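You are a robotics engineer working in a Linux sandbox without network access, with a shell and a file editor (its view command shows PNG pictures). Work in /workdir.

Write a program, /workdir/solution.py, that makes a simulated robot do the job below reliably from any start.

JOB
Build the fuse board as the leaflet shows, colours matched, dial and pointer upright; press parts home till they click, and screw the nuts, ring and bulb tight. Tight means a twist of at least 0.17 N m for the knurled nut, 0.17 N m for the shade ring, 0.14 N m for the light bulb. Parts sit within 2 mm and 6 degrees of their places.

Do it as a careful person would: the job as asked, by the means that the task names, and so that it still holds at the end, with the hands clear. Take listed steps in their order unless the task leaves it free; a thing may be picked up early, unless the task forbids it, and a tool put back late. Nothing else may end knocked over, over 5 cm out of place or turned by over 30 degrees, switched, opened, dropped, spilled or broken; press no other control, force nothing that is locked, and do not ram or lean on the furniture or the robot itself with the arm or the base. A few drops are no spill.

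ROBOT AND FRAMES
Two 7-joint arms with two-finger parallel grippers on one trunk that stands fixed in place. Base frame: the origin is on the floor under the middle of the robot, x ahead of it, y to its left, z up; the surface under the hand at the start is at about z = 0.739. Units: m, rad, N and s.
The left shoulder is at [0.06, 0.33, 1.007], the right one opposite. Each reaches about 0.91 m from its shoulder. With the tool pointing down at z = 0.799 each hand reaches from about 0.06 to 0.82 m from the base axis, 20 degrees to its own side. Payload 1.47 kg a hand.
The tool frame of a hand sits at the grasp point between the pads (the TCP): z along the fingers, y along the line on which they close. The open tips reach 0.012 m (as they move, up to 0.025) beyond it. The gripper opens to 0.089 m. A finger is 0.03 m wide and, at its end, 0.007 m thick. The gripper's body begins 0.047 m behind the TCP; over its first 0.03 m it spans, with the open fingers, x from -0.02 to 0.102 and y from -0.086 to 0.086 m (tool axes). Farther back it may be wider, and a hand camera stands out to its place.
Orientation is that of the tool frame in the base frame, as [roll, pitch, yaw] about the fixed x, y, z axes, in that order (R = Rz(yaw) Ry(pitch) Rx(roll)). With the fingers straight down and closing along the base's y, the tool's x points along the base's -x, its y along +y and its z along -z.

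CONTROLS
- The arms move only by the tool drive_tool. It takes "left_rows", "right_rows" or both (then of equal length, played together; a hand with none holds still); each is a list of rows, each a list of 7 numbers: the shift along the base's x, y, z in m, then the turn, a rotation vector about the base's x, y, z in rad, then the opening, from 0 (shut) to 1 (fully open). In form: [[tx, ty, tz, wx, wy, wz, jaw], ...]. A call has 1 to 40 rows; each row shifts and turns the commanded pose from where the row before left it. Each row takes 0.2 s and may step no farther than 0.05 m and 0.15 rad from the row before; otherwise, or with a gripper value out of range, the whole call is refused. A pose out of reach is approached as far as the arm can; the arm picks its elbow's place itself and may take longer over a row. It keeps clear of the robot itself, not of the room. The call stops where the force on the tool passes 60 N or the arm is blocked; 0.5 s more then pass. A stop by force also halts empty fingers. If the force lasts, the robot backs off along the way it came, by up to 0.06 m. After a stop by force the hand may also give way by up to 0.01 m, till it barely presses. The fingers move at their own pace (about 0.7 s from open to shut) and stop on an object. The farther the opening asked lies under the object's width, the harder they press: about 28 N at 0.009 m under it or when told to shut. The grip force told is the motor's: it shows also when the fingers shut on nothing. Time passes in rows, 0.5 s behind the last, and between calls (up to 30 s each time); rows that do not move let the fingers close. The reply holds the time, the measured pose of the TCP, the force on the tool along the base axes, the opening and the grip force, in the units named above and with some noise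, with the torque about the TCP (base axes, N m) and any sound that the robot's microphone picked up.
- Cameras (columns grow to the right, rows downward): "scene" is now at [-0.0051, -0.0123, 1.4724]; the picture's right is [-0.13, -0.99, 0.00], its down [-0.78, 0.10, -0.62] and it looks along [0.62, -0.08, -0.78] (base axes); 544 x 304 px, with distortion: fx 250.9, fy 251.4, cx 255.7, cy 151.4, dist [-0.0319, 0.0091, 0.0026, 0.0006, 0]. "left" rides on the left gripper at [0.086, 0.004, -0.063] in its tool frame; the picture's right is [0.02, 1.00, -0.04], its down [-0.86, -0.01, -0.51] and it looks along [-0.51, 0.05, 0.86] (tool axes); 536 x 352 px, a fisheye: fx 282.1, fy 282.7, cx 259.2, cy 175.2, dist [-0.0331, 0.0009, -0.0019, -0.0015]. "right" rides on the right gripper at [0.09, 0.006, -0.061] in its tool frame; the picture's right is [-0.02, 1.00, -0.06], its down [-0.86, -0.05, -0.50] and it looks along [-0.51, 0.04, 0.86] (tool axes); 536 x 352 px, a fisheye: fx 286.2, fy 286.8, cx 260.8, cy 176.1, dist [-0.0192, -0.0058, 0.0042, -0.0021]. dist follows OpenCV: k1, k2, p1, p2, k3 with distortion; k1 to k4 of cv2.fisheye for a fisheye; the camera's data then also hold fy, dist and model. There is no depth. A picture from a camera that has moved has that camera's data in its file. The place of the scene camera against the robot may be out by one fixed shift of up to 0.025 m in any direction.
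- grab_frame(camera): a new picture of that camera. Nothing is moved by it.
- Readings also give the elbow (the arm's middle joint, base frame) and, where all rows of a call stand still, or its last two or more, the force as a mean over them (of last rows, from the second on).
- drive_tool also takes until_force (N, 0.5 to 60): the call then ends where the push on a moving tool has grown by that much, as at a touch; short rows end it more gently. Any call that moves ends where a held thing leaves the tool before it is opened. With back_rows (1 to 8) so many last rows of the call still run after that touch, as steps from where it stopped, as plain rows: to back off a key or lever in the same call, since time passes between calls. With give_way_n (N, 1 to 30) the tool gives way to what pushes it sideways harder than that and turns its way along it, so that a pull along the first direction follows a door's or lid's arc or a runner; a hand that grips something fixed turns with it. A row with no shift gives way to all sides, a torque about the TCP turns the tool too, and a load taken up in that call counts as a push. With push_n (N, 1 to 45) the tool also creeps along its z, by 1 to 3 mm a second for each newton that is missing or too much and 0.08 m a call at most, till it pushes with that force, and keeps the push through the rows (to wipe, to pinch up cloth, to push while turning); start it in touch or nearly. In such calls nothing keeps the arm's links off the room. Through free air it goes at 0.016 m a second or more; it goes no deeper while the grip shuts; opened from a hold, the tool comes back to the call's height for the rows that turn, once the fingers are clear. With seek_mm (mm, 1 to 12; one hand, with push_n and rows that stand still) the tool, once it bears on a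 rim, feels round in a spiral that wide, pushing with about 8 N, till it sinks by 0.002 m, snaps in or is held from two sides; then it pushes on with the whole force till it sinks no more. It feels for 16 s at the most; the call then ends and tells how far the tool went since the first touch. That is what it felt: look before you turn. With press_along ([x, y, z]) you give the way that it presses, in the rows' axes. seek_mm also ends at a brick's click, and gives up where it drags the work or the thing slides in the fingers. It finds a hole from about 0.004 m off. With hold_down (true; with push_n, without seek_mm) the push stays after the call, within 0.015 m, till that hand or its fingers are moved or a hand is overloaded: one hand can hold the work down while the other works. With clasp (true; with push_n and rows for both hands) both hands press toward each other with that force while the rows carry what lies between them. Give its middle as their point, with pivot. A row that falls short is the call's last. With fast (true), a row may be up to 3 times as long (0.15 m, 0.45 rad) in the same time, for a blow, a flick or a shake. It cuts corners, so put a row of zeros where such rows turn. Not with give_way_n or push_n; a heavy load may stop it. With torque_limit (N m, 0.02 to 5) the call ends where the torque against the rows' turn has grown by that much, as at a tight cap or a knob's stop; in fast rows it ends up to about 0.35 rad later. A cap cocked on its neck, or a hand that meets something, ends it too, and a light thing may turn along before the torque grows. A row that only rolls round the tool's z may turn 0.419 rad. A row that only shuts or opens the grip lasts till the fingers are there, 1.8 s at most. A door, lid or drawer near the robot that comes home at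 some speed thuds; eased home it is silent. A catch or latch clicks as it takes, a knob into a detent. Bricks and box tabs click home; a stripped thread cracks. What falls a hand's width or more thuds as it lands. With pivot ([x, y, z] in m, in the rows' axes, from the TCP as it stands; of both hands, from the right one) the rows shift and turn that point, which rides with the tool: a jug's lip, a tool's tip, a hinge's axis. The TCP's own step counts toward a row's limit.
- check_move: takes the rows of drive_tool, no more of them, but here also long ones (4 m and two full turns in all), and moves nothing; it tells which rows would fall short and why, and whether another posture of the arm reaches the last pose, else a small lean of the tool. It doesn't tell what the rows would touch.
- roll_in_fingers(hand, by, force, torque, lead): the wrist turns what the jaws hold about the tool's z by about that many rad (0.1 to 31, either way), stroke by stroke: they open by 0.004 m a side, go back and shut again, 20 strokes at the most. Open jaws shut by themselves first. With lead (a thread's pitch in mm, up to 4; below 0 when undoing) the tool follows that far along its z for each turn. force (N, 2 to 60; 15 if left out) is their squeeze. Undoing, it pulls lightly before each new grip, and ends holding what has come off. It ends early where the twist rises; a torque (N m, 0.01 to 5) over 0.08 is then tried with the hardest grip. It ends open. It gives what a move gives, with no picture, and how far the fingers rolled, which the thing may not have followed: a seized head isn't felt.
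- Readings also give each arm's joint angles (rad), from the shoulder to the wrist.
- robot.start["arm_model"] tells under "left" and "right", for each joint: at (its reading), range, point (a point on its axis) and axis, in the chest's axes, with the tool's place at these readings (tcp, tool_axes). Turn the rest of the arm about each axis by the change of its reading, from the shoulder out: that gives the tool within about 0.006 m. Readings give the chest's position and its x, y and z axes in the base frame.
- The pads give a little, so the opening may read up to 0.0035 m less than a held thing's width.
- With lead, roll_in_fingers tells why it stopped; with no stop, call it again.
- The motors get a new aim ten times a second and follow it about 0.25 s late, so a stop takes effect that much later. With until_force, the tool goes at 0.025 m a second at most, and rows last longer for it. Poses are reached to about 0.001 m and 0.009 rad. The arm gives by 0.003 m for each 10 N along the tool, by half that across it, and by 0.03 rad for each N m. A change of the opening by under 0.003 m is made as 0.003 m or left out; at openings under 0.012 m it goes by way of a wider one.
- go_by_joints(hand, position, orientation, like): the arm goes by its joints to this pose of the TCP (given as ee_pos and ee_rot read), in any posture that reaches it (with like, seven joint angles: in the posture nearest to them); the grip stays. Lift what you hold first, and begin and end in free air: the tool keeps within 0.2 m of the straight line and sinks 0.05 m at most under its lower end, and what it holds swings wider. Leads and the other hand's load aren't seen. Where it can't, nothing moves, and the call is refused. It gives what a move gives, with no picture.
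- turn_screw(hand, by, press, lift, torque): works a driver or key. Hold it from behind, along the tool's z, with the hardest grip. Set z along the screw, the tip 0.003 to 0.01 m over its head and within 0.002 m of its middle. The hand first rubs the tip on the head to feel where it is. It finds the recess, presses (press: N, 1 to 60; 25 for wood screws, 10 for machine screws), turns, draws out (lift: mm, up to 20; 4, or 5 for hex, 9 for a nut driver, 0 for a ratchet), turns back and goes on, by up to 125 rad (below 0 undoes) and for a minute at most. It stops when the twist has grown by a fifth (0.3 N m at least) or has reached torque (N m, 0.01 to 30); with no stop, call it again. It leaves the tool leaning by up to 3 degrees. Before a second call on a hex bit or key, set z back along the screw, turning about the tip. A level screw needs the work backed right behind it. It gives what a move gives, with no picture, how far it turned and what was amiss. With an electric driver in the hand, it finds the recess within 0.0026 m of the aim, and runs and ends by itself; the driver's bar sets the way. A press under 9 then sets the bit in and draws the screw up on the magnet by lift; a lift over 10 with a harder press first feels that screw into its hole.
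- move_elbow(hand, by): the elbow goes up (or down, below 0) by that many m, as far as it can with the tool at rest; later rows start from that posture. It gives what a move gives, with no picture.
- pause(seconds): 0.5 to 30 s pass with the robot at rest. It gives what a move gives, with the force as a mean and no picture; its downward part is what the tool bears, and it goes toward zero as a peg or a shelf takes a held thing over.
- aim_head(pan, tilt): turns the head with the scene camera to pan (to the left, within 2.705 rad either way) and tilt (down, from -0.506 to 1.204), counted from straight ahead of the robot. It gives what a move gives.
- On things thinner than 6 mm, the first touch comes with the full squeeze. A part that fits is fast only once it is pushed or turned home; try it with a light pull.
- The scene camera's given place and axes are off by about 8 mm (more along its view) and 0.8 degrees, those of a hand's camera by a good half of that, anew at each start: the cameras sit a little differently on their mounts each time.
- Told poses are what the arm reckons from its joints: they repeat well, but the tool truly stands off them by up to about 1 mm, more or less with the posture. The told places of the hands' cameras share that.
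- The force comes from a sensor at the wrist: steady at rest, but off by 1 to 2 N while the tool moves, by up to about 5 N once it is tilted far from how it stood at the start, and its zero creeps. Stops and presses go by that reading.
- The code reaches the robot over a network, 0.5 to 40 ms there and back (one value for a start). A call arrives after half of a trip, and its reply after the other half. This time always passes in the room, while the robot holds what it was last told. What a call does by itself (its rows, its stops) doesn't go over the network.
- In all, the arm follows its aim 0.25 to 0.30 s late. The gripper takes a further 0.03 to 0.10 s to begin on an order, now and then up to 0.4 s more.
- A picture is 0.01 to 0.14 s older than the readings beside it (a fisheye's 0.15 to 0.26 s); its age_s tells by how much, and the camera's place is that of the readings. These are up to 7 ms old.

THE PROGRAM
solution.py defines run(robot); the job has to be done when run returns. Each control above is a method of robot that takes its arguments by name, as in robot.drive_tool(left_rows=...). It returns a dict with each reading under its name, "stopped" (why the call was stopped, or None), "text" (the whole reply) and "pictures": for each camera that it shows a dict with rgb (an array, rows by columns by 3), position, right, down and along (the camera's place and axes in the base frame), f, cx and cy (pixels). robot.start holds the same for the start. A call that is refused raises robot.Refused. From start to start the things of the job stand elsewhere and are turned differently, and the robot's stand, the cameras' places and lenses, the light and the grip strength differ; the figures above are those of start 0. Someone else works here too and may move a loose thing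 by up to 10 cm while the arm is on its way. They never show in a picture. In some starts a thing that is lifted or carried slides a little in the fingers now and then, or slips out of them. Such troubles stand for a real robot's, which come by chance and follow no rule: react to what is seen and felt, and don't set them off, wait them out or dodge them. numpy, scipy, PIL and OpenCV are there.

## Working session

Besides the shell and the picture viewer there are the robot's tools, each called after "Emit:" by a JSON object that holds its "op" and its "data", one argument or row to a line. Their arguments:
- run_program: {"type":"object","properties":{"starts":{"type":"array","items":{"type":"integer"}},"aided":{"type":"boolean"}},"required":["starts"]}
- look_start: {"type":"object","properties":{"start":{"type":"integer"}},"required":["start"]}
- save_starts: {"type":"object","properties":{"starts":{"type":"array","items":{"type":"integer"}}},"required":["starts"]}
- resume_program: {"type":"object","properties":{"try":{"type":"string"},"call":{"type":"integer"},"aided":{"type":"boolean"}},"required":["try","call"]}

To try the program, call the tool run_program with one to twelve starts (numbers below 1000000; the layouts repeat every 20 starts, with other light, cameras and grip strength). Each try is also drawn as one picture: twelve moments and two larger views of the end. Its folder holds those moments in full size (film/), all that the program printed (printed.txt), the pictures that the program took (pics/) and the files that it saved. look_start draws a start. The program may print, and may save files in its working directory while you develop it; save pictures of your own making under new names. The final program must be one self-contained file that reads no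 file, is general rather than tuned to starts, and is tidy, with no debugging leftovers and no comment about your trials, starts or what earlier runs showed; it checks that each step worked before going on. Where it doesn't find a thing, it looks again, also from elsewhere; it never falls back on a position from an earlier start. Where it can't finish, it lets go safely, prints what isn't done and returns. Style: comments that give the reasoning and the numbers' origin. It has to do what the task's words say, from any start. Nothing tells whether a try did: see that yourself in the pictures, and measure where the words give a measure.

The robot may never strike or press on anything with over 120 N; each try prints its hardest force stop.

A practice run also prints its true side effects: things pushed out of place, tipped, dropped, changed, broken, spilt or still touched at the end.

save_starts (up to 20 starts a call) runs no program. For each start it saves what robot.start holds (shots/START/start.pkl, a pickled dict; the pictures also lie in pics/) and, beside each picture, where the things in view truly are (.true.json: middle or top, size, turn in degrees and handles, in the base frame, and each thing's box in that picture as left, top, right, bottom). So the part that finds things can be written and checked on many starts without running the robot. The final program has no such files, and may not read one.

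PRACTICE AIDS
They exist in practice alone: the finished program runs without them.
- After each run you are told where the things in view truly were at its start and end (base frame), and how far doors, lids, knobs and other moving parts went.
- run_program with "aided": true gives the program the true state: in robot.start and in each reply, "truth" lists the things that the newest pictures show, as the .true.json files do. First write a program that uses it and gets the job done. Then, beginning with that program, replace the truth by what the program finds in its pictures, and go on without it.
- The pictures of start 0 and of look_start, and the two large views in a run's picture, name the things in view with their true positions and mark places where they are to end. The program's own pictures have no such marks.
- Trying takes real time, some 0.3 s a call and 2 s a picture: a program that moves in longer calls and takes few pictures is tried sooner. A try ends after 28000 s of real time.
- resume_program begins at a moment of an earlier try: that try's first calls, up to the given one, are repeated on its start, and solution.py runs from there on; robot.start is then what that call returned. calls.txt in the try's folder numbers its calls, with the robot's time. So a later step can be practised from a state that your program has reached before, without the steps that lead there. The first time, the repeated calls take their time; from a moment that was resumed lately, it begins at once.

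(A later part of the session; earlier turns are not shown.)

View /workdir/v/a.png

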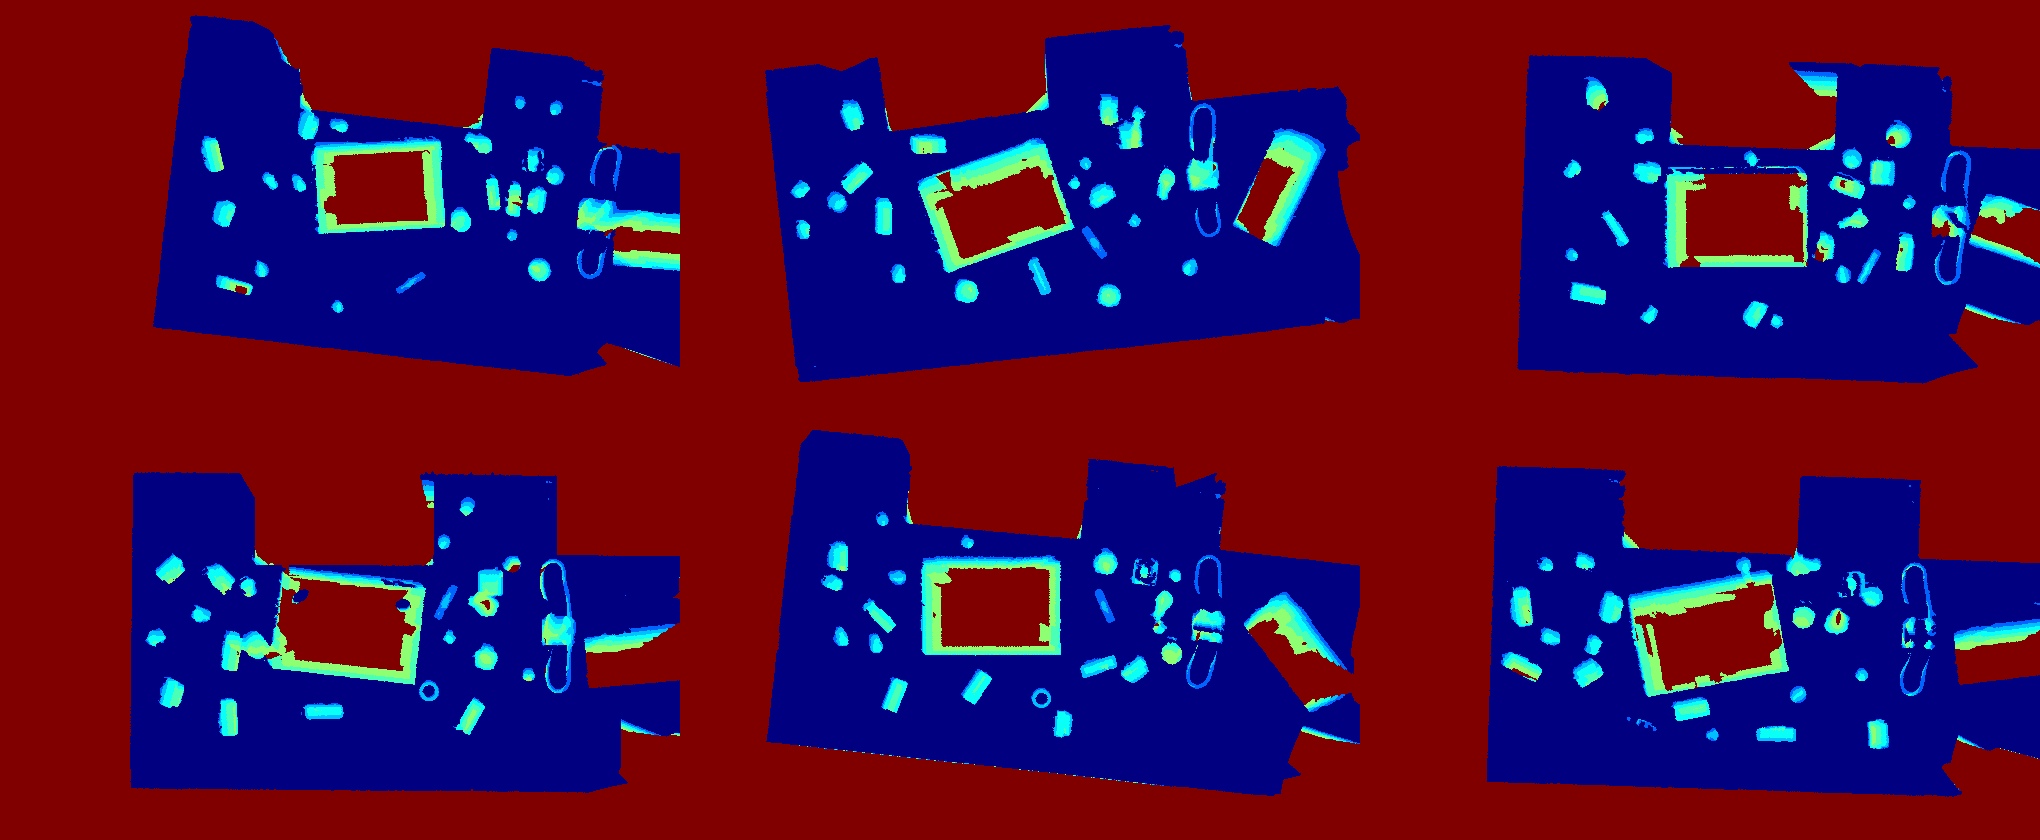

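```bash
cd /workdir && ls && wc -l src/* dev/* && cat src/a_head.py src/b_shapes.py
```

```text
dev
pics
runs
shots
solution.py
src
start0
t.py
v
   94 src/a_head.py
  248 src/b_shapes.py
  182 src/c_view.py
   70 src/d_kin.py
  143 src/e_bench.py
  146 src/f_arm.py
   80 src/g_kinds.py
  155 src/h_find.py
   83 dev/base.py
    9 dev/build.py
   24 dev/dev_log.py
    9 dev/ed.py
   10 dev/fake.py
   38 dev/load.py
   46 dev/measure.py
   14 dev/prep.py
   13 dev/show.py
   54 dev/x1.py
   25 dev/x2.py
   84 dev/x_lib.py
 1527 total
"""Builds the fuse board from the loose parts on the bench.

Lengths are metres, except in the drawings of the parts: those are millimetres of a kit whose
board is 330 mm long. A kit differs from it by one common factor, which is measured on the board.
"""
import contextlib
import itertools

import cv2
import numpy as np
from scipy import ndimage
from scipy.spatial.transform import Rotation

cv2.setNumThreads(1)

MM = 0.001
DEG = np.pi / 180
X, Y, Z = np.eye(3)
CHANCE = np.random.default_rng(0)       # varies a retry


class Trouble(Exception):
    """A step did not work out; the caller looks again and retries."""


# ---------------------------------------------------------------------------------------------
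# Poses are 4 x 4 matrices.

def unit(v):
    return v / (np.linalg.norm(v, axis=-1, keepdims=True) + 1e-12)


def dot(a, b):
    return np.einsum('...i,...i->...', a, b)


def cross(a, b):
    return a[..., [1, 2, 0]] * b[..., [2, 0, 1]] - a[..., [2, 0, 1]] * b[..., [1, 2, 0]]


def wrap(angle):
    return (angle + np.pi) % (2 * np.pi) - np.pi


def pose(at=(0, 0, 0), axes=np.eye(3)):
    T = np.eye(4)
    T[:3, :3], T[:3, 3] = axes, at
    return T


def turn(vector):
    return pose(axes=cv2.Rodrigues(np.array(vector, float))[0])


def turn_of(T):
    return Rotation.from_matrix(T[:3, :3]).as_rotvec()


def inverse(T):
    return pose(-T[:3, :3].T @ T[:3, 3], T[:3, :3].T)


def apply(T, points):
    return np.asarray(points) @ T[:3, :3].T + T[:3, 3]


def nudged(T, shift=(0, 0, 0), spin=(0, 0, 0)):
    """T shifted along, and turned in place about, the outer frame's axes."""
    return pose(T[:3, 3] + shift, turn(spin)[:3, :3] @ T[:3, :3])


def distance(A, B):
    return np.linalg.norm(A[:3, 3] - B[:3, 3])


def angle_between(a, b):
    return np.arccos(np.clip(dot(unit(a), unit(b)), -1, 1))


def swing(a, b):
    """The shortest turn that takes direction a to direction b."""
    return unit(cross(a, b)) * angle_between(a, b)


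def circle(n):
    a = np.arange(n) * 2 * np.pi / n
    return np.stack([np.cos(a), np.sin(a), 0 * a], 1)


def spread(a, b, step):
    """The middles of equal pieces of the line from a to b, each at most one step long."""
    a, b = np.array(a, float), np.array(b, float)
    n = max(1, int(np.ceil(np.linalg.norm(b - a) / step)))
    return a + np.multiply.outer((np.arange(n) + 0.5) / n, b - a)


# ---------------------------------------------------------------------------------------------
# Drawings of the parts, measured in close-up pictures. z is up as the part sits on the board,
# y points to the board's top edge, and the origin is in the middle of the underside.

WHITE, BLACK, BRASS, BROWN, STEEL, TINT, PANEL, ANY = range(8)


class Shape:
    """A union of convex pieces, with samples of its edges (to fit) and skin (to compare colours).

    An edge sample is: point, tangent, the normals of both faces, radius of its rounding, length,
    weight when it is no outline, piece. A skin sample is: point, normal, area, paint, piece.
    """

    def __init__(self, step=2.5):
        self.step, self.edges, self.skin, self.hulls, self.corners = step, [], [], [], []

    def _add(self, table, points, *columns):
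        columns = [np.broadcast_to(c, (len(points), np.shape(c)[-1] if np.ndim(c) else 1))
                   for c in (*columns, len(self.hulls) - 1)]
        table.append(np.hstack([points, *columns]))

    def _line(self, a, b, n1, n2, radius, weight):
        points = spread(a, b, self.step)
        length = np.linalg.norm(b - a) / len(points)
        self._add(self.edges, points, unit(b - a), n1, n2, radius, length, weight)

    def _rim(self, middle, r, n1, n2, weight):
        out = circle(max(10, int(2 * np.pi * r / self.step)))
        self._add(self.edges, middle + r * out, cross(Z, out), n1[0] * out + n1[1] * Z,
                  n2[0] * out + n2[1] * Z, 0, 2 * np.pi * r / len(out), weight)

    def _face(self, middle, u, v, normal, paint):
        step = 1.4 * self.step
        points = (middle + spread(-u, u, step)[:, None] + spread(-v, v, step)).reshape(-1, 3)
        self._add(self.skin, points, normal, 4 * np.linalg.norm(cross(u, v)) / len(points), paint)

    def _paint(self, inside, paint):
        for samples in self.skin:
            samples[inside(samples[:, :3]), 7] = paint

    def box(self, width, length, z0, z1, paint, radius=0.0, y=0.0):
        middle, half = np.array([0, y, (z0 + z1) / 2]), np.array([width, length, z1 - z0]) / 2
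        normals = np.vstack([np.eye(3), -np.eye(3)])
        self.hulls.append(np.c_[normals, normals @ middle + np.r_[half, half]])
        self.corners.append(middle + half * list(itertools.product((-1, 1), repeat=3)))
        for a, b, c in ((X, Y, Z), (Y, Z, X), (Z, X, Y)):
            for s in (-1, 1):
                self._face(middle + s * a * half, b * half, c * half, s * a, paint)
                for t in (-1, 1):
                    at, way = middle + (s * b + t * c) * (half - radius), a * (half - radius)
                    self._line(at - way, at + way, s * b, t * c, radius, 0)
        return self

    def turned(self, profile, paint, at=(0, 0), marks=()):
        """A convex body of revolution from (radius, z) pairs; marks are rims that always show."""
        at, out = np.array([*at, 0.0]), circle(16)
        p = np.array([(0, profile[0][1]), *profile, (0, profile[-1][1])], float)
        normals = unit(np.diff(p, axis=0))[:, ::-1] * (1, -1)
        planes = [np.c_[n[0] * out + n[1] * Z, np.full(16, n @ q)] for n, q in zip(normals, p)]
        self.hulls.append(np.unique(np.vstack(planes).round(6), axis=0))
        self.hulls[-1][:, 3] += self.hulls[-1][:, :3] @ at
        self.corners.append(np.vstack([at + r * circle(24) + z * Z for r, z in profile]))
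        for i, (r, z) in enumerate(profile):
            self._rim(at + z * Z, r, normals[i], normals[i + 1], i in marks)
        for a, b, n in zip(p, p[1:], normals):
            rings = spread(a, b, self.step)
            length, way = np.linalg.norm(b - a) / len(rings), unit(b - a)
            for r, z in rings:
                out = circle(max(4, int(np.pi * r / self.step)))
                self._add(self.skin, at + r * out + z * Z, n[0] * out + n[1] * Z,
                          2 * np.pi * r * length / len(out), paint)
                if n[0] > 0.01:
                    out, sides = circle(72)[::2], n[0] * circle(72)[1::2] + n[1] * Z
                    self._add(self.edges, at + r * out + z * Z, way[0] * out + way[1] * Z,
                              sides, np.roll(sides, 1, 0), 0, length, 0)
        return self

    def label(self, middle, size, normal, paint):
        """A painted rectangle on the last piece."""
        middle, half = np.array(middle, float), np.array(size) / 2
        u, v = np.diag(half)[half > 0]
        self.skin = [s[(np.abs(s[:, :3] - middle) > half + 0.5).any(1)] for s in self.skin]
        self._face(middle, u, v, normal, paint)
        for a, b in ((u, v), (-u, v), (v, u), (-v, u)):
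            self._line(middle + a - b, middle + a + b, normal, normal, 0, 1)
        return self

    def hole(self, middle, r, facing=1, weight=1, paint=ANY):
        """The mouth of a bore along z in the last piece; with no weight only its near rim counts."""
        middle = np.array(middle, float)
        self._paint(lambda p: np.linalg.norm((p - middle) * (1, 1, 50), axis=1) < r, paint)
        self._rim(middle, r, (0, facing), (0, facing) if weight else (-0.95, 0.3 * facing), weight)
        return self

    def scaled(self, factor):
        """A copy in metres, ready for use."""
        new, k = Shape(), factor * MM
        new.edges, new.skin = np.vstack(self.edges), np.vstack(self.skin)
        new.edges[:, [0, 1, 2, 12, 13]] *= k
        new.skin[:, [0, 1, 2, 6]] *= k, k, k, k * k
        new.hulls = np.vstack(self.hulls) * (1, 1, 1, k)
        new.first_plane = np.cumsum([0] + [len(h) for h in self.hulls[:-1]])
        new.corners = [c * k for c in self.corners]
        new.outer = np.vstack(new.corners)
        new.middle = new.outer[:, 2].max() / 2 * Z
        new.radius = np.linalg.norm(new.outer - new.middle, axis=1).max()
        return new

    def hides(self, points, eye, piece=None):
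        """Which points have a piece, other than their own, between them and the eye."""
        normals, offsets = self.hulls[:, :3].astype('f4'), self.hulls[:, 3].astype('f4') - 0.25 * MM
        here = normals @ points.T.astype('f4') - offsets[:, None]
        slope = (normals @ eye.astype('f4') - offsets)[:, None] - here + 1e-12
        meet = -here / slope
        enter = np.maximum.reduceat(np.where(slope < 0, meet, 0), self.first_plane)
        leave = np.minimum.reduceat(np.where(slope > 0, meet, 1), self.first_plane)
        hit = enter < leave
        if piece is not None:
            hit[piece.astype(int), np.arange(len(points))] = False
        return hit.any(0)

    def edges_seen(self, eye):
        """Points on, and strokes along, the outlines and painted edges that the eye sees."""
        e = self.edges
        sight = eye - e[:, :3]
        d1, d2 = dot(sight, e[:, 6:9]), dot(sight, e[:, 9:12])
        keep = (d1 * d2 < 0) | ((d1 > 0) & (e[:, 14] > 0))
        e, d1, d2 = e[keep], np.abs(d1[keep, None]), np.abs(d2[keep, None])
        points = e[:, :3] + e[:, 12:13] * unit(e[:, 6:9] * d2 + e[:, 9:12] * d1)
        free = ~self.hides(points, eye, e[:, 15])
        return points[free], e[free, 3:6] * e[free, 13:14]

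    def skin_seen(self, eye):
        """Points, apparent areas and paints of the skin that the eye sees."""
        facing = dot(unit(eye - self.skin[:, :3]), self.skin[:, 3:6])
        s, facing = self.skin[facing > 0.2], facing[facing > 0.2]
        free = ~self.hides(s[:, :3], eye, s[:, 8])
        return s[free, :3], s[free, 6] * facing[free], s[free, 7].astype(int)


# Places on the board's panel.
BOARD_SIZE, PANEL_TOP = (330, 220), 40
WAYS = (-55, 0, 55)
LAMP_Y, PATCH_Y, FUSE_Y = 68, 37, -18
METER_AT, KNOB_AT, HOLDER_AT, NEUTRAL_AT = (-118, 55), (-118, -40), (120, 62), (120, -44)
BUSHES_AT = ((-28, -86), (28, -86))
STUDS_AT = ((120, -12), (120, -76))


def draw_board():
    def peg(at, r, top, paint):
        s.turned([(r, PANEL_TOP), (r, top - 1.5), (r - 1, top)], paint, at)

    s = Shape(4).box(*BOARD_SIZE, PANEL_TOP - 4.5, PANEL_TOP, PANEL)
    holes = [(METER_AT, 23), (HOLDER_AT, 17.5), *[(at, 9.7) for at in BUSHES_AT]]
    for at, r in holes + [((x, LAMP_Y), 10.9) for x in WAYS]:
        s.hole((*at, PANEL_TOP), r, weight=0)
    s.step = 2.5
    for x in WAYS:
        s.label((x, PATCH_Y, PANEL_TOP), (28, 12, 0), Z, TINT)
    for x, y in itertools.product(WAYS, (-22, 22)):
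        peg((x, FUSE_Y + y), 2.4, 50, BRASS)
    for at in STUDS_AT:
        peg(at, 2.85, 69, BRASS)
    peg(KNOB_AT, 3, 51.5, STEEL)
    s.step = 12
    return s.box(*BOARD_SIZE, 0, PANEL_TOP - 4.5, ANY)


def draw_bush():
    s = Shape().turned([(8.4, 0), (9.4, 1), (9.4, 11)], BLACK)
    return s.turned([(13.3, 11.5), (13.3, 20), (12, 21.4)], BLACK).hole((0, 0, 21.4), 6.2, weight=0)


def draw_lamp():
    s = Shape().turned([(9.5, 0), (10.5, 1.3), (10.5, 21)], BLACK)
    s.turned([(14.5, 21), (14.5, 25.5)], BLACK)
    return s.turned([(13, 25.5), (12.9, 32.5), (11.9, 35.8), (9.6, 37.6)], TINT, marks=[0])


def draw_knob():
    s = Shape().turned([(17, 0), (17, 3.3), (15.2, 5)], BLACK)
    s.box(11, 34, 5, 22, BLACK, 1.6, y=2)
    return s.label((0, 10, 22), (3, 15.5, 0), Z, WHITE)


def draw_meter():
    s = Shape().turned([(21.2, 0), (22.5, 1.3), (22.5, 20)], BLACK)
    s.turned([(27, 20), (27, 32), (25.8, 33.2)], BLACK).hole((0, 0, 33.2), 23.3, paint=WHITE)
    return s.label((0, -13, 33.2), (23, 9, 0), Z, BLACK)


def draw_base():
    s = Shape().box(32, 78, 0, 28.2, WHITE, 2.3)
    s.label((0, 0, 28.2), (19.6, 59.6, 0), Z, ANY)
    for side in (-1, 1):
        s.label((0, 34.2 * side, 28.2), (24, 5.8, 0), Z, TINT)
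        s.label((0, 39 * side, 18), (24, 0, 12), side * Y, TINT)
        s.label((16 * side, 0, 18), (0, 25, 12), side * X, TINT)
    return s


def draw_carrier():
    s = Shape().box(18, 57, 0, 16, WHITE, 0.6)
    for side in (-1, 1):
        s.label((0, 28.5 * side, 8), (11, 0, 12.5), side * Y, BRASS)
    s.box(26, 63, 16, 21, WHITE, 1).box(18.4, 50, 21, 39, WHITE, 2.6)
    return s.label((0, 0, 39), (10, 35, 0), Z, TINT)


def draw_block():
    s = Shape().box(26, 88, 0, 18, WHITE, 1)
    for y in (-32, 32):
        s.hole((0, y, 18), 3.3).hole((0, y, 0), 3.3, -1)
    return s


def draw_link():
    s = Shape()
    for side in (-1, 1):
        s.box(16, 32, 0, 2.6, BRASS, y=26 * side)
        s.hole((0, 32 * side, 2.6), 3.3).hole((0, 32 * side, 0), 3.3, -1)
        s.box(16, 2, 0, 10, BRASS, y=9 * side)
    return s.box(16, 20, 10, 11.8, BRASS)


def draw_nut():
    s = Shape(2).turned([(7.9, 0), (7.9, 4)], BRASS).hole((0, 0, 0), 3.1, -1)
    return s.turned([(12.2, 4), (12.3, 16.8), (11.7, 17.7)], BRASS).hole((0, 0, 17.7), 3.1)


def draw_holder():
    s = Shape().turned([(17, 0), (17, 9)], WHITE).turned([(27, 9), (27, 17.2), (26.3, 18)], WHITE)
    return s.turned([(16.1, 18), (16, 47)], WHITE).hole((0, 0, 47), 13.7)


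def draw_ring():
    s = Shape(2).turned([(21.2, 0), (21.3, 15.6)], BROWN)
    return s.hole((0, 0, 15.6), 16.7).hole((0, 0, 0), 16.7, -1)


def draw_bulb():
    globe = [(22.6 * np.cos(a), 51 + 22.6 * np.sin(a)) for a in np.arange(-20, 90, 14) * DEG]
    s = Shape().turned([(9.2, 0), (12.7, 2.4), (12.7, 19)], STEEL)
    return s.turned([(13, 19), (14.3, 25)], WHITE).turned([(14.3, 25), *globe], WHITE)
```

```bash
cd /workdir && cat src/c_view.py src/d_kin.py
```

```text
# ---------------------------------------------------------------------------------------------
# Pictures, and fitting a drawing to them.

FULL_GAP = 0.089


def fingertip(gap):
    """How far the tips reach beyond the TCP: they ride on 55 mm links, 12 mm open, 25 mm at most."""
    return np.sqrt(0.055 ** 2 - (gap / 2 - 0.009) ** 2) - 0.030


def sample(image, pixels):
    """Bilinear values at an array of (column, row); zero outside the picture."""
    flat = pixels.reshape(-1, 2).astype('f4')
    grid = np.zeros((len(flat) // 256 + 1, 256, 2), 'f4')
    grid.reshape(-1, 2)[:len(flat)] = flat
    values = cv2.remap(image, grid, None, cv2.INTER_LINEAR).reshape(-1, *image.shape[2:])
    return values[:len(flat)].reshape(pixels.shape[:-1] + image.shape[2:])


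class View:
    """One picture of a hand's camera, with the camera's pose and its fisheye lens."""

    def __init__(self, data, side, tool, gap, error):
        self.rgb, self.side, self.tool, self.gap = data['rgb'], side, tool, gap
        axes = np.array([data['right'], data['down'], data['along']]).T
        self.told = pose(data['position'], Rotation.from_matrix(axes).as_matrix())
        self.focal, self.centre = np.array([data['f'], data['fy']]), np.array([data['cx'], data['cy']])
        self.dist = data['dist']
        # Redness, yellowness and brightness, as logarithms: shade then changes only the last.
        logs = np.log(cv2.GaussianBlur(self.rgb.astype('f4'), (0, 0), 0.8) + 6)
        self.tones = cv2.transform(logs, np.array([[1, -1, 0], [0, 1, -1], [1 / 3, 1 / 3, 1 / 3]]))
        self.lens = np.zeros(self.rgb.shape[:2], 'u1')
        self.lens[3:-3, 3:-3] = 255
        # The corners lie outside the lens's circle and are black.
        labels = cv2.connectedComponents((self.rgb.max(2) < 9).astype('u1'))[1]
        corners = np.isin(labels, labels[[0, 0, -1, -1], [0, -1, 0, -1]]) & (labels > 0)
        rows, columns = np.indices(labels.shape)
        corners &= np.hypot(columns - self.centre[0], rows - self.centre[1]) > 0.85 * data['f']
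        self.lens[cv2.dilate(corners.astype('u1'), np.ones((13, 13))) > 0] = 0
        self.correct(error)

    def correct(self, error):
        """Takes the camera's error on its mount into account, and masks the fingers."""
        self.pose, self.valid = self.told @ error, self.lens.copy()
        self.eye = self.pose[:3, 3]
        # Sections of a finger: distance from its tip, inner and outer face, half width (mm).
        sections = ((0, 0, 7, 15), (40, 0, 17, 15), (42, 2, 24, 16), (75, -3, 42, 20))
        for side, pair in itertools.product((-1, 1), (sections[:2], sections[2:])):
            corners = [(s * half * MM, side * (self.gap / 2 + y * MM), fingertip(self.gap) - back * MM)
                       for back, *faces, half in pair for y in faces for s in (-1, 0, 1)]
            outline = cv2.convexHull(self.project(apply(self.tool, corners)).round().astype('i4'))
            cv2.polylines(cv2.fillConvexPoly(self.valid, outline, 0), [outline], True, 0, 10)

    def project(self, points):
        p, k = (np.asarray(points) - self.eye) @ self.pose[:3, :3], self.dist
        r = np.hypot(p[..., 0], p[..., 1]) + 1e-12
        t = np.arctan2(r, p[..., 2])
        s = np.minimum(t * t, 1.5)
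        gain = t * (1 + s * (k[0] + s * (k[1] + s * (k[2] + s * k[3])))) / r
        return p[..., :2] * gain[..., None] * self.focal + self.centre

    def shows(self, pixels):
        return sample(self.valid, pixels) == 255

    def outline(self, shape, T, others=()):
        """The visible edge samples, as points and short strokes along the edges."""
        points, strokes = shape.edges_seen(apply(inverse(T), self.eye))
        points, strokes = apply(T, points), strokes @ T[:3, :3].T
        keep = self.shows(self.project(points)) & ~self.hidden(points, others)
        return points[keep], strokes[keep]

    def hidden(self, points, others):
        hit = np.zeros(len(points), bool)
        for shape, T in others:
            local, eye = apply(inverse(T), points), apply(inverse(T), self.eye)
            miss = np.linalg.norm(cross(unit(eye - local), shape.middle - local), axis=1)
            near = miss < shape.radius
            if near.any():
                hit[near] |= shape.hides(local[near], eye)
        return hit

    def nearest_edges(self, pixels, normals, reach):
        """How far along each normal the likeliest edge lies (pixels), and how plain it is (0..1)."""
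        steps = np.arange(-np.ceil(reach) - 2, np.ceil(reach) + 2.1, 0.5)
        line = pixels[:, None] + steps[:, None] * normals[:, None]
        aside = normals[:, None, ::-1] * (1, -1)
        colour = sample(self.rgb, np.array([line - aside, line, line + aside])).mean(0, dtype='f4')
        rise = np.linalg.norm(colour[:, 4:] + colour[:, 3:-1] - colour[:, 1:-3] - colour[:, :-4], axis=2)
        before, here, after = rise[:, :-2], rise[:, 1:-1], rise[:, 2:]
        steps, rows = steps[3:-3], np.arange(len(pixels))
        merit = np.sqrt(here) * (here > before) * (here >= after) * np.exp(-(steps / reach) ** 2)
        best = merit.argmax(1)
        a, b, c = before[rows, best], here[rows, best], after[rows, best]
        offset = steps[best] + 0.25 * (c - a) / np.maximum(2 * b - a - c, 1e-3)
        return offset.clip(-reach - 1, reach + 1), (merit[rows, best] > 0) * b ** 2 / (b ** 2 + 25 ** 2)

    def match(self, points, strokes, reach):
        """For each edge sample: its place, d(pixel)/d(place), its miss and its weight."""
        pixels = self.project(points)
        way = self.project(points + strokes) - pixels
        normals = unit(way)[:, ::-1] * (1, -1)
        miss, plain = self.nearest_edges(pixels, normals, reach)
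        slope = dot(self.project(points[:, None] + 1e-5 * np.eye(3)) - pixels[:, None], normals[:, None])
        weight = plain * np.minimum(np.linalg.norm(way, axis=1), 4) / (1 + (miss / (0.4 * reach)) ** 2) ** 2
        return points, slope / 1e-5, miss, weight


def solve(rows, misses, weights, prior):
    """Weighted least squares, with a pull of each unknown towards zero."""
    A, b, w = np.vstack(rows), np.concatenate(misses), np.concatenate(weights)
    return np.linalg.solve((A.T * w) @ A + np.diag(prior), (A.T * w) @ b)


FLAT = np.eye(6)[[0, 1, 5]]
UPRIGHT = np.eye(6)[[0, 1, 2, 5]]
FREE = np.eye(6)


def fit(shape, T, views, freedom=FLAT, reaches=(6, 4, 3, 2, 2), others=()):
    """Moves the shape, along the given rows of (shift, spin), till its edges lie on the pictures'."""
    for reach in reaches:
        middle = apply(T, shape.middle)
        world, slope, miss, weight = zip(*[v.match(*v.outline(shape, T, others), reach) for v in views])
        rows = [np.c_[s, cross(p - middle, s)] @ freedom.T for p, s in zip(world, slope)]
        # The weak pull keeps still what the pictures can't tell, such as a round part's spin.
        step = solve(rows, miss, weight, freedom ** 2 @ np.repeat([1e5, 100], 3)) @ freedom
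        T = pose(middle + step[:3]) @ turn(step[3:]) @ pose(-middle) @ T
    return T


def finger_edges(tool, gap, grown=0.0):
    """Edge samples of the fingers' ends; the lines (mm) count from the pad's face and the tip."""
    lines = np.array([((-12, 0, -0.95), (12, 0, -0.95), Z), ((-15, 0.2, -20), (-15, 0.2, -2), -Y),
                      ((15, 2.5, -1.2), (15, 6, -1.2), Z), ((15, 7.4, -11), (15, 7.4, -1), Y)])
    rows = np.array([((point + grown * out) * MM + (0, gap / 2, fingertip(gap)), unit(b - a) * MM)
                     for a, b, out in lines for point in spread(a, b, 1.5)])
    rows = np.vstack([rows, rows * (1, -1, 1)])
    return apply(tool, rows[:, 0]), rows[:, 1] @ tool[:3, :3].T


def rough_camera_error(views):
    """The shift of a camera that puts the fingers where the mean of its pictures is dark."""
    view, brightness = views[0], np.mean([v.tones[..., 2] for v in views], 0)
    shifts = np.mgrid[-14:15:2, -14:15:2, -24:25:3].reshape(3, -1).T * MM
    moved = shifts[:, None] @ view.pose[:3, :3].T
    outside, inside = (sample(brightness, view.project(finger_edges(view.tool, view.gap, grown)[0] - moved))
                       for grown in (1.5, -1.5))
    return pose(shifts[((outside - inside) * (inside * outside > 0)).sum(1).argmax()])


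def calibrate(T, scale, views, errors):
    """Fits the board's pose and size together with each camera's error on its mount.

    The fingers tie each camera to its tool; the arm's way between the pictures gives the size.
    """
    sides, drawing = list(errors), draw_board()
    for reach in (12, 10, 8, 6, 5, 4, 3, 2, 2, 2):
        shape, rows, misses, weights = drawing.scaled(scale), [], [], []
        for view in views:
            view.correct(errors[view.side])
            for on_board, edges in enumerate((finger_edges(view.tool, view.gap), view.outline(shape, T))):
                points, slope, miss, weight = view.match(*edges, reach)
                arm, axes = points - T[:3, 3], view.pose[:3, :3]
                mount = np.c_[slope @ axes, cross(points - view.eye, slope) @ axes]
                rows.append(np.hstack([on_board * np.c_[slope, cross(arm, slope)[:, 2], dot(arm, slope)],
                                       *[-mount * (side == view.side) for side in sides]]))
                misses.append(miss)
                weights.append(weight)
        # The mounts are told to about 5 mm and half a degree.
        rows.append(np.eye(17)[5:])
        misses.append(-np.concatenate([np.r_[E[:3, 3], turn_of(E)] for E in errors.values()]))
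        weights.append(np.tile(np.repeat([5 * MM, 0.5 * DEG], 3), 2) ** -2.0 * 5 * reach ** 2)
        step = solve(rows, misses, weights, np.full(17, 100.0))
        T, scale = nudged(T, step[:3], step[3] * Z), scale * (1 + step[4])
        for side, s in zip(sides, step[5:].reshape(2, 6)):
            errors[side] = errors[side] @ pose(s[:3]) @ turn(s[3:])
    for view in views:
        view.correct(errors[view.side])
    return T, scale


# ---------------------------------------------------------------------------------------------
# The arms' geometry. The link lengths are those of robot.start["arm_model"] with all joints at
# zero; the left arm counts every other joint the opposite way.

SHOULDER = {'left': np.array([0.06, 0.33, 1.0069]), 'right': np.array([0.06, -0.33, 1.0069])}
JOINT_SIGN = {'left': np.array([-1, 1, -1, 1, -1, 1, -1]), 'right': np.ones(7)}
JOINT_LOW = np.array([-3.054, -2.024, -3.054, -0.052, -3.054, -1.658, -3.054])
JOINT_HIGH = np.array([3.054, 2.059, 3.054, 3.159, 3.054, 3.106, 3.054])
UPPER_ARM, FOREARM = np.array([0.0525, 0, 0.293]), np.array([-0.0775, 0, 0.3425])
WRIST_TO_TCP = np.array([-0.076, 0, 0.2469])
LONGEST_STRETCH = 0.646     # shoulder to wrist; 0.649 is dead straight


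def hinge(axis, angles):
    """A stack of turns about y (axis 1) or z (axis 2)."""
    i, j = (axis + 1) % 3, (axis + 2) % 3
    T = np.tile(np.eye(4), (len(angles), 1, 1))
    T[:, i, i] = T[:, j, j] = np.cos(angles)
    T[:, j, i], T[:, i, j] = np.sin(angles), -np.sin(angles)
    return T


def link_frames(side, joints):
    """Frames of the elbow, the wrist and the tool for each row of joint angles."""
    q = (np.atleast_2d(joints) * JOINT_SIGN[side]).T
    elbow = (pose(SHOULDER[side]) @ hinge(2, q[0]) @ hinge(1, q[1]) @ hinge(2, q[2])
             @ pose(UPPER_ARM) @ hinge(1, q[3]))
    wrist = elbow @ pose(FOREARM) @ hinge(2, q[4]) @ hinge(1, q[5])
    return elbow, wrist, wrist @ pose(WRIST_TO_TCP) @ hinge(2, q[6] + np.pi)


def joint_angles(side, tools, swivel=0.0, bend=1):
    """Joint angles (NaN if there are none) for a stack of tool poses.

    swivel leans the elbow out of the upright plane, towards the right; bend is the sign of the
    sixth joint. The wrist sits beside the tool's axis, in one plane with it and the forearm, so
    its place is found by a few rounds of substitution.
    """
    a, b = np.linalg.norm(UPPER_ARM), np.linalg.norm(FOREARM)
    kink_a, kink_b = np.arcsin(UPPER_ARM[0] / a), np.arcsin(-FOREARM[0] / b)
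    along = tools[:, :3, 2]
    flange = tools[:, :3, 3] - WRIST_TO_TCP[2] * along - SHOULDER[side]
    wrist = flange
    for _ in range(8):
        span, line, before = np.linalg.norm(wrist, axis=1, keepdims=True), unit(wrist), wrist
        left = unit(cross(Z, line))
        up = cross(line, left) * np.cos(swivel) - left * np.sin(swivel)
        at_wrist = np.arccos(np.clip((b * b + span ** 2 - a * a) / (2 * b * span), -1, 1))
        fore = line * np.cos(at_wrist + kink_b) - up * np.sin(at_wrist + kink_b)
        inward = -bend * unit(fore - along * dot(fore, along)[:, None])
        wrist = flange - WRIST_TO_TCP[0] * inward
    at_shoulder = np.arccos(np.clip((a * a + span ** 2 - b * b) / (2 * a * span), -1, 1))
    upper = line * np.cos(at_shoulder + kink_a) + up * np.sin(at_shoulder + kink_a)
    elbow_axis, wrist_axis = cross(up, line), cross(along, inward)
    shoulder_axis = unit(cross(Z, upper))
    shoulder_axis *= np.where(dot(shoulder_axis, elbow_axis) < 0, -1, 1)[:, None]

    def about(axis, u, v):
        return np.arctan2(dot(cross(u, v), axis), dot(u, v))

    q = np.stack([about(Z, Y, shoulder_axis), about(shoulder_axis, Z, upper),
                  about(upper, shoulder_axis, elbow_axis),
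                  (at_wrist + at_shoulder)[:, 0] + kink_a + kink_b,
                  about(fore, elbow_axis, wrist_axis), about(wrist_axis, fore, along),
                  about(along, inward, -tools[:, :3, 0])], 1)
    good = ((span[:, 0] < LONGEST_STRETCH) & (np.linalg.norm(wrist - before, axis=1) < MM)
            & (q > JOINT_LOW + 0.1).all(1) & (q < JOINT_HIGH - 0.1).all(1))
    return np.where(good[:, None], q * JOINT_SIGN[side], np.nan)
```

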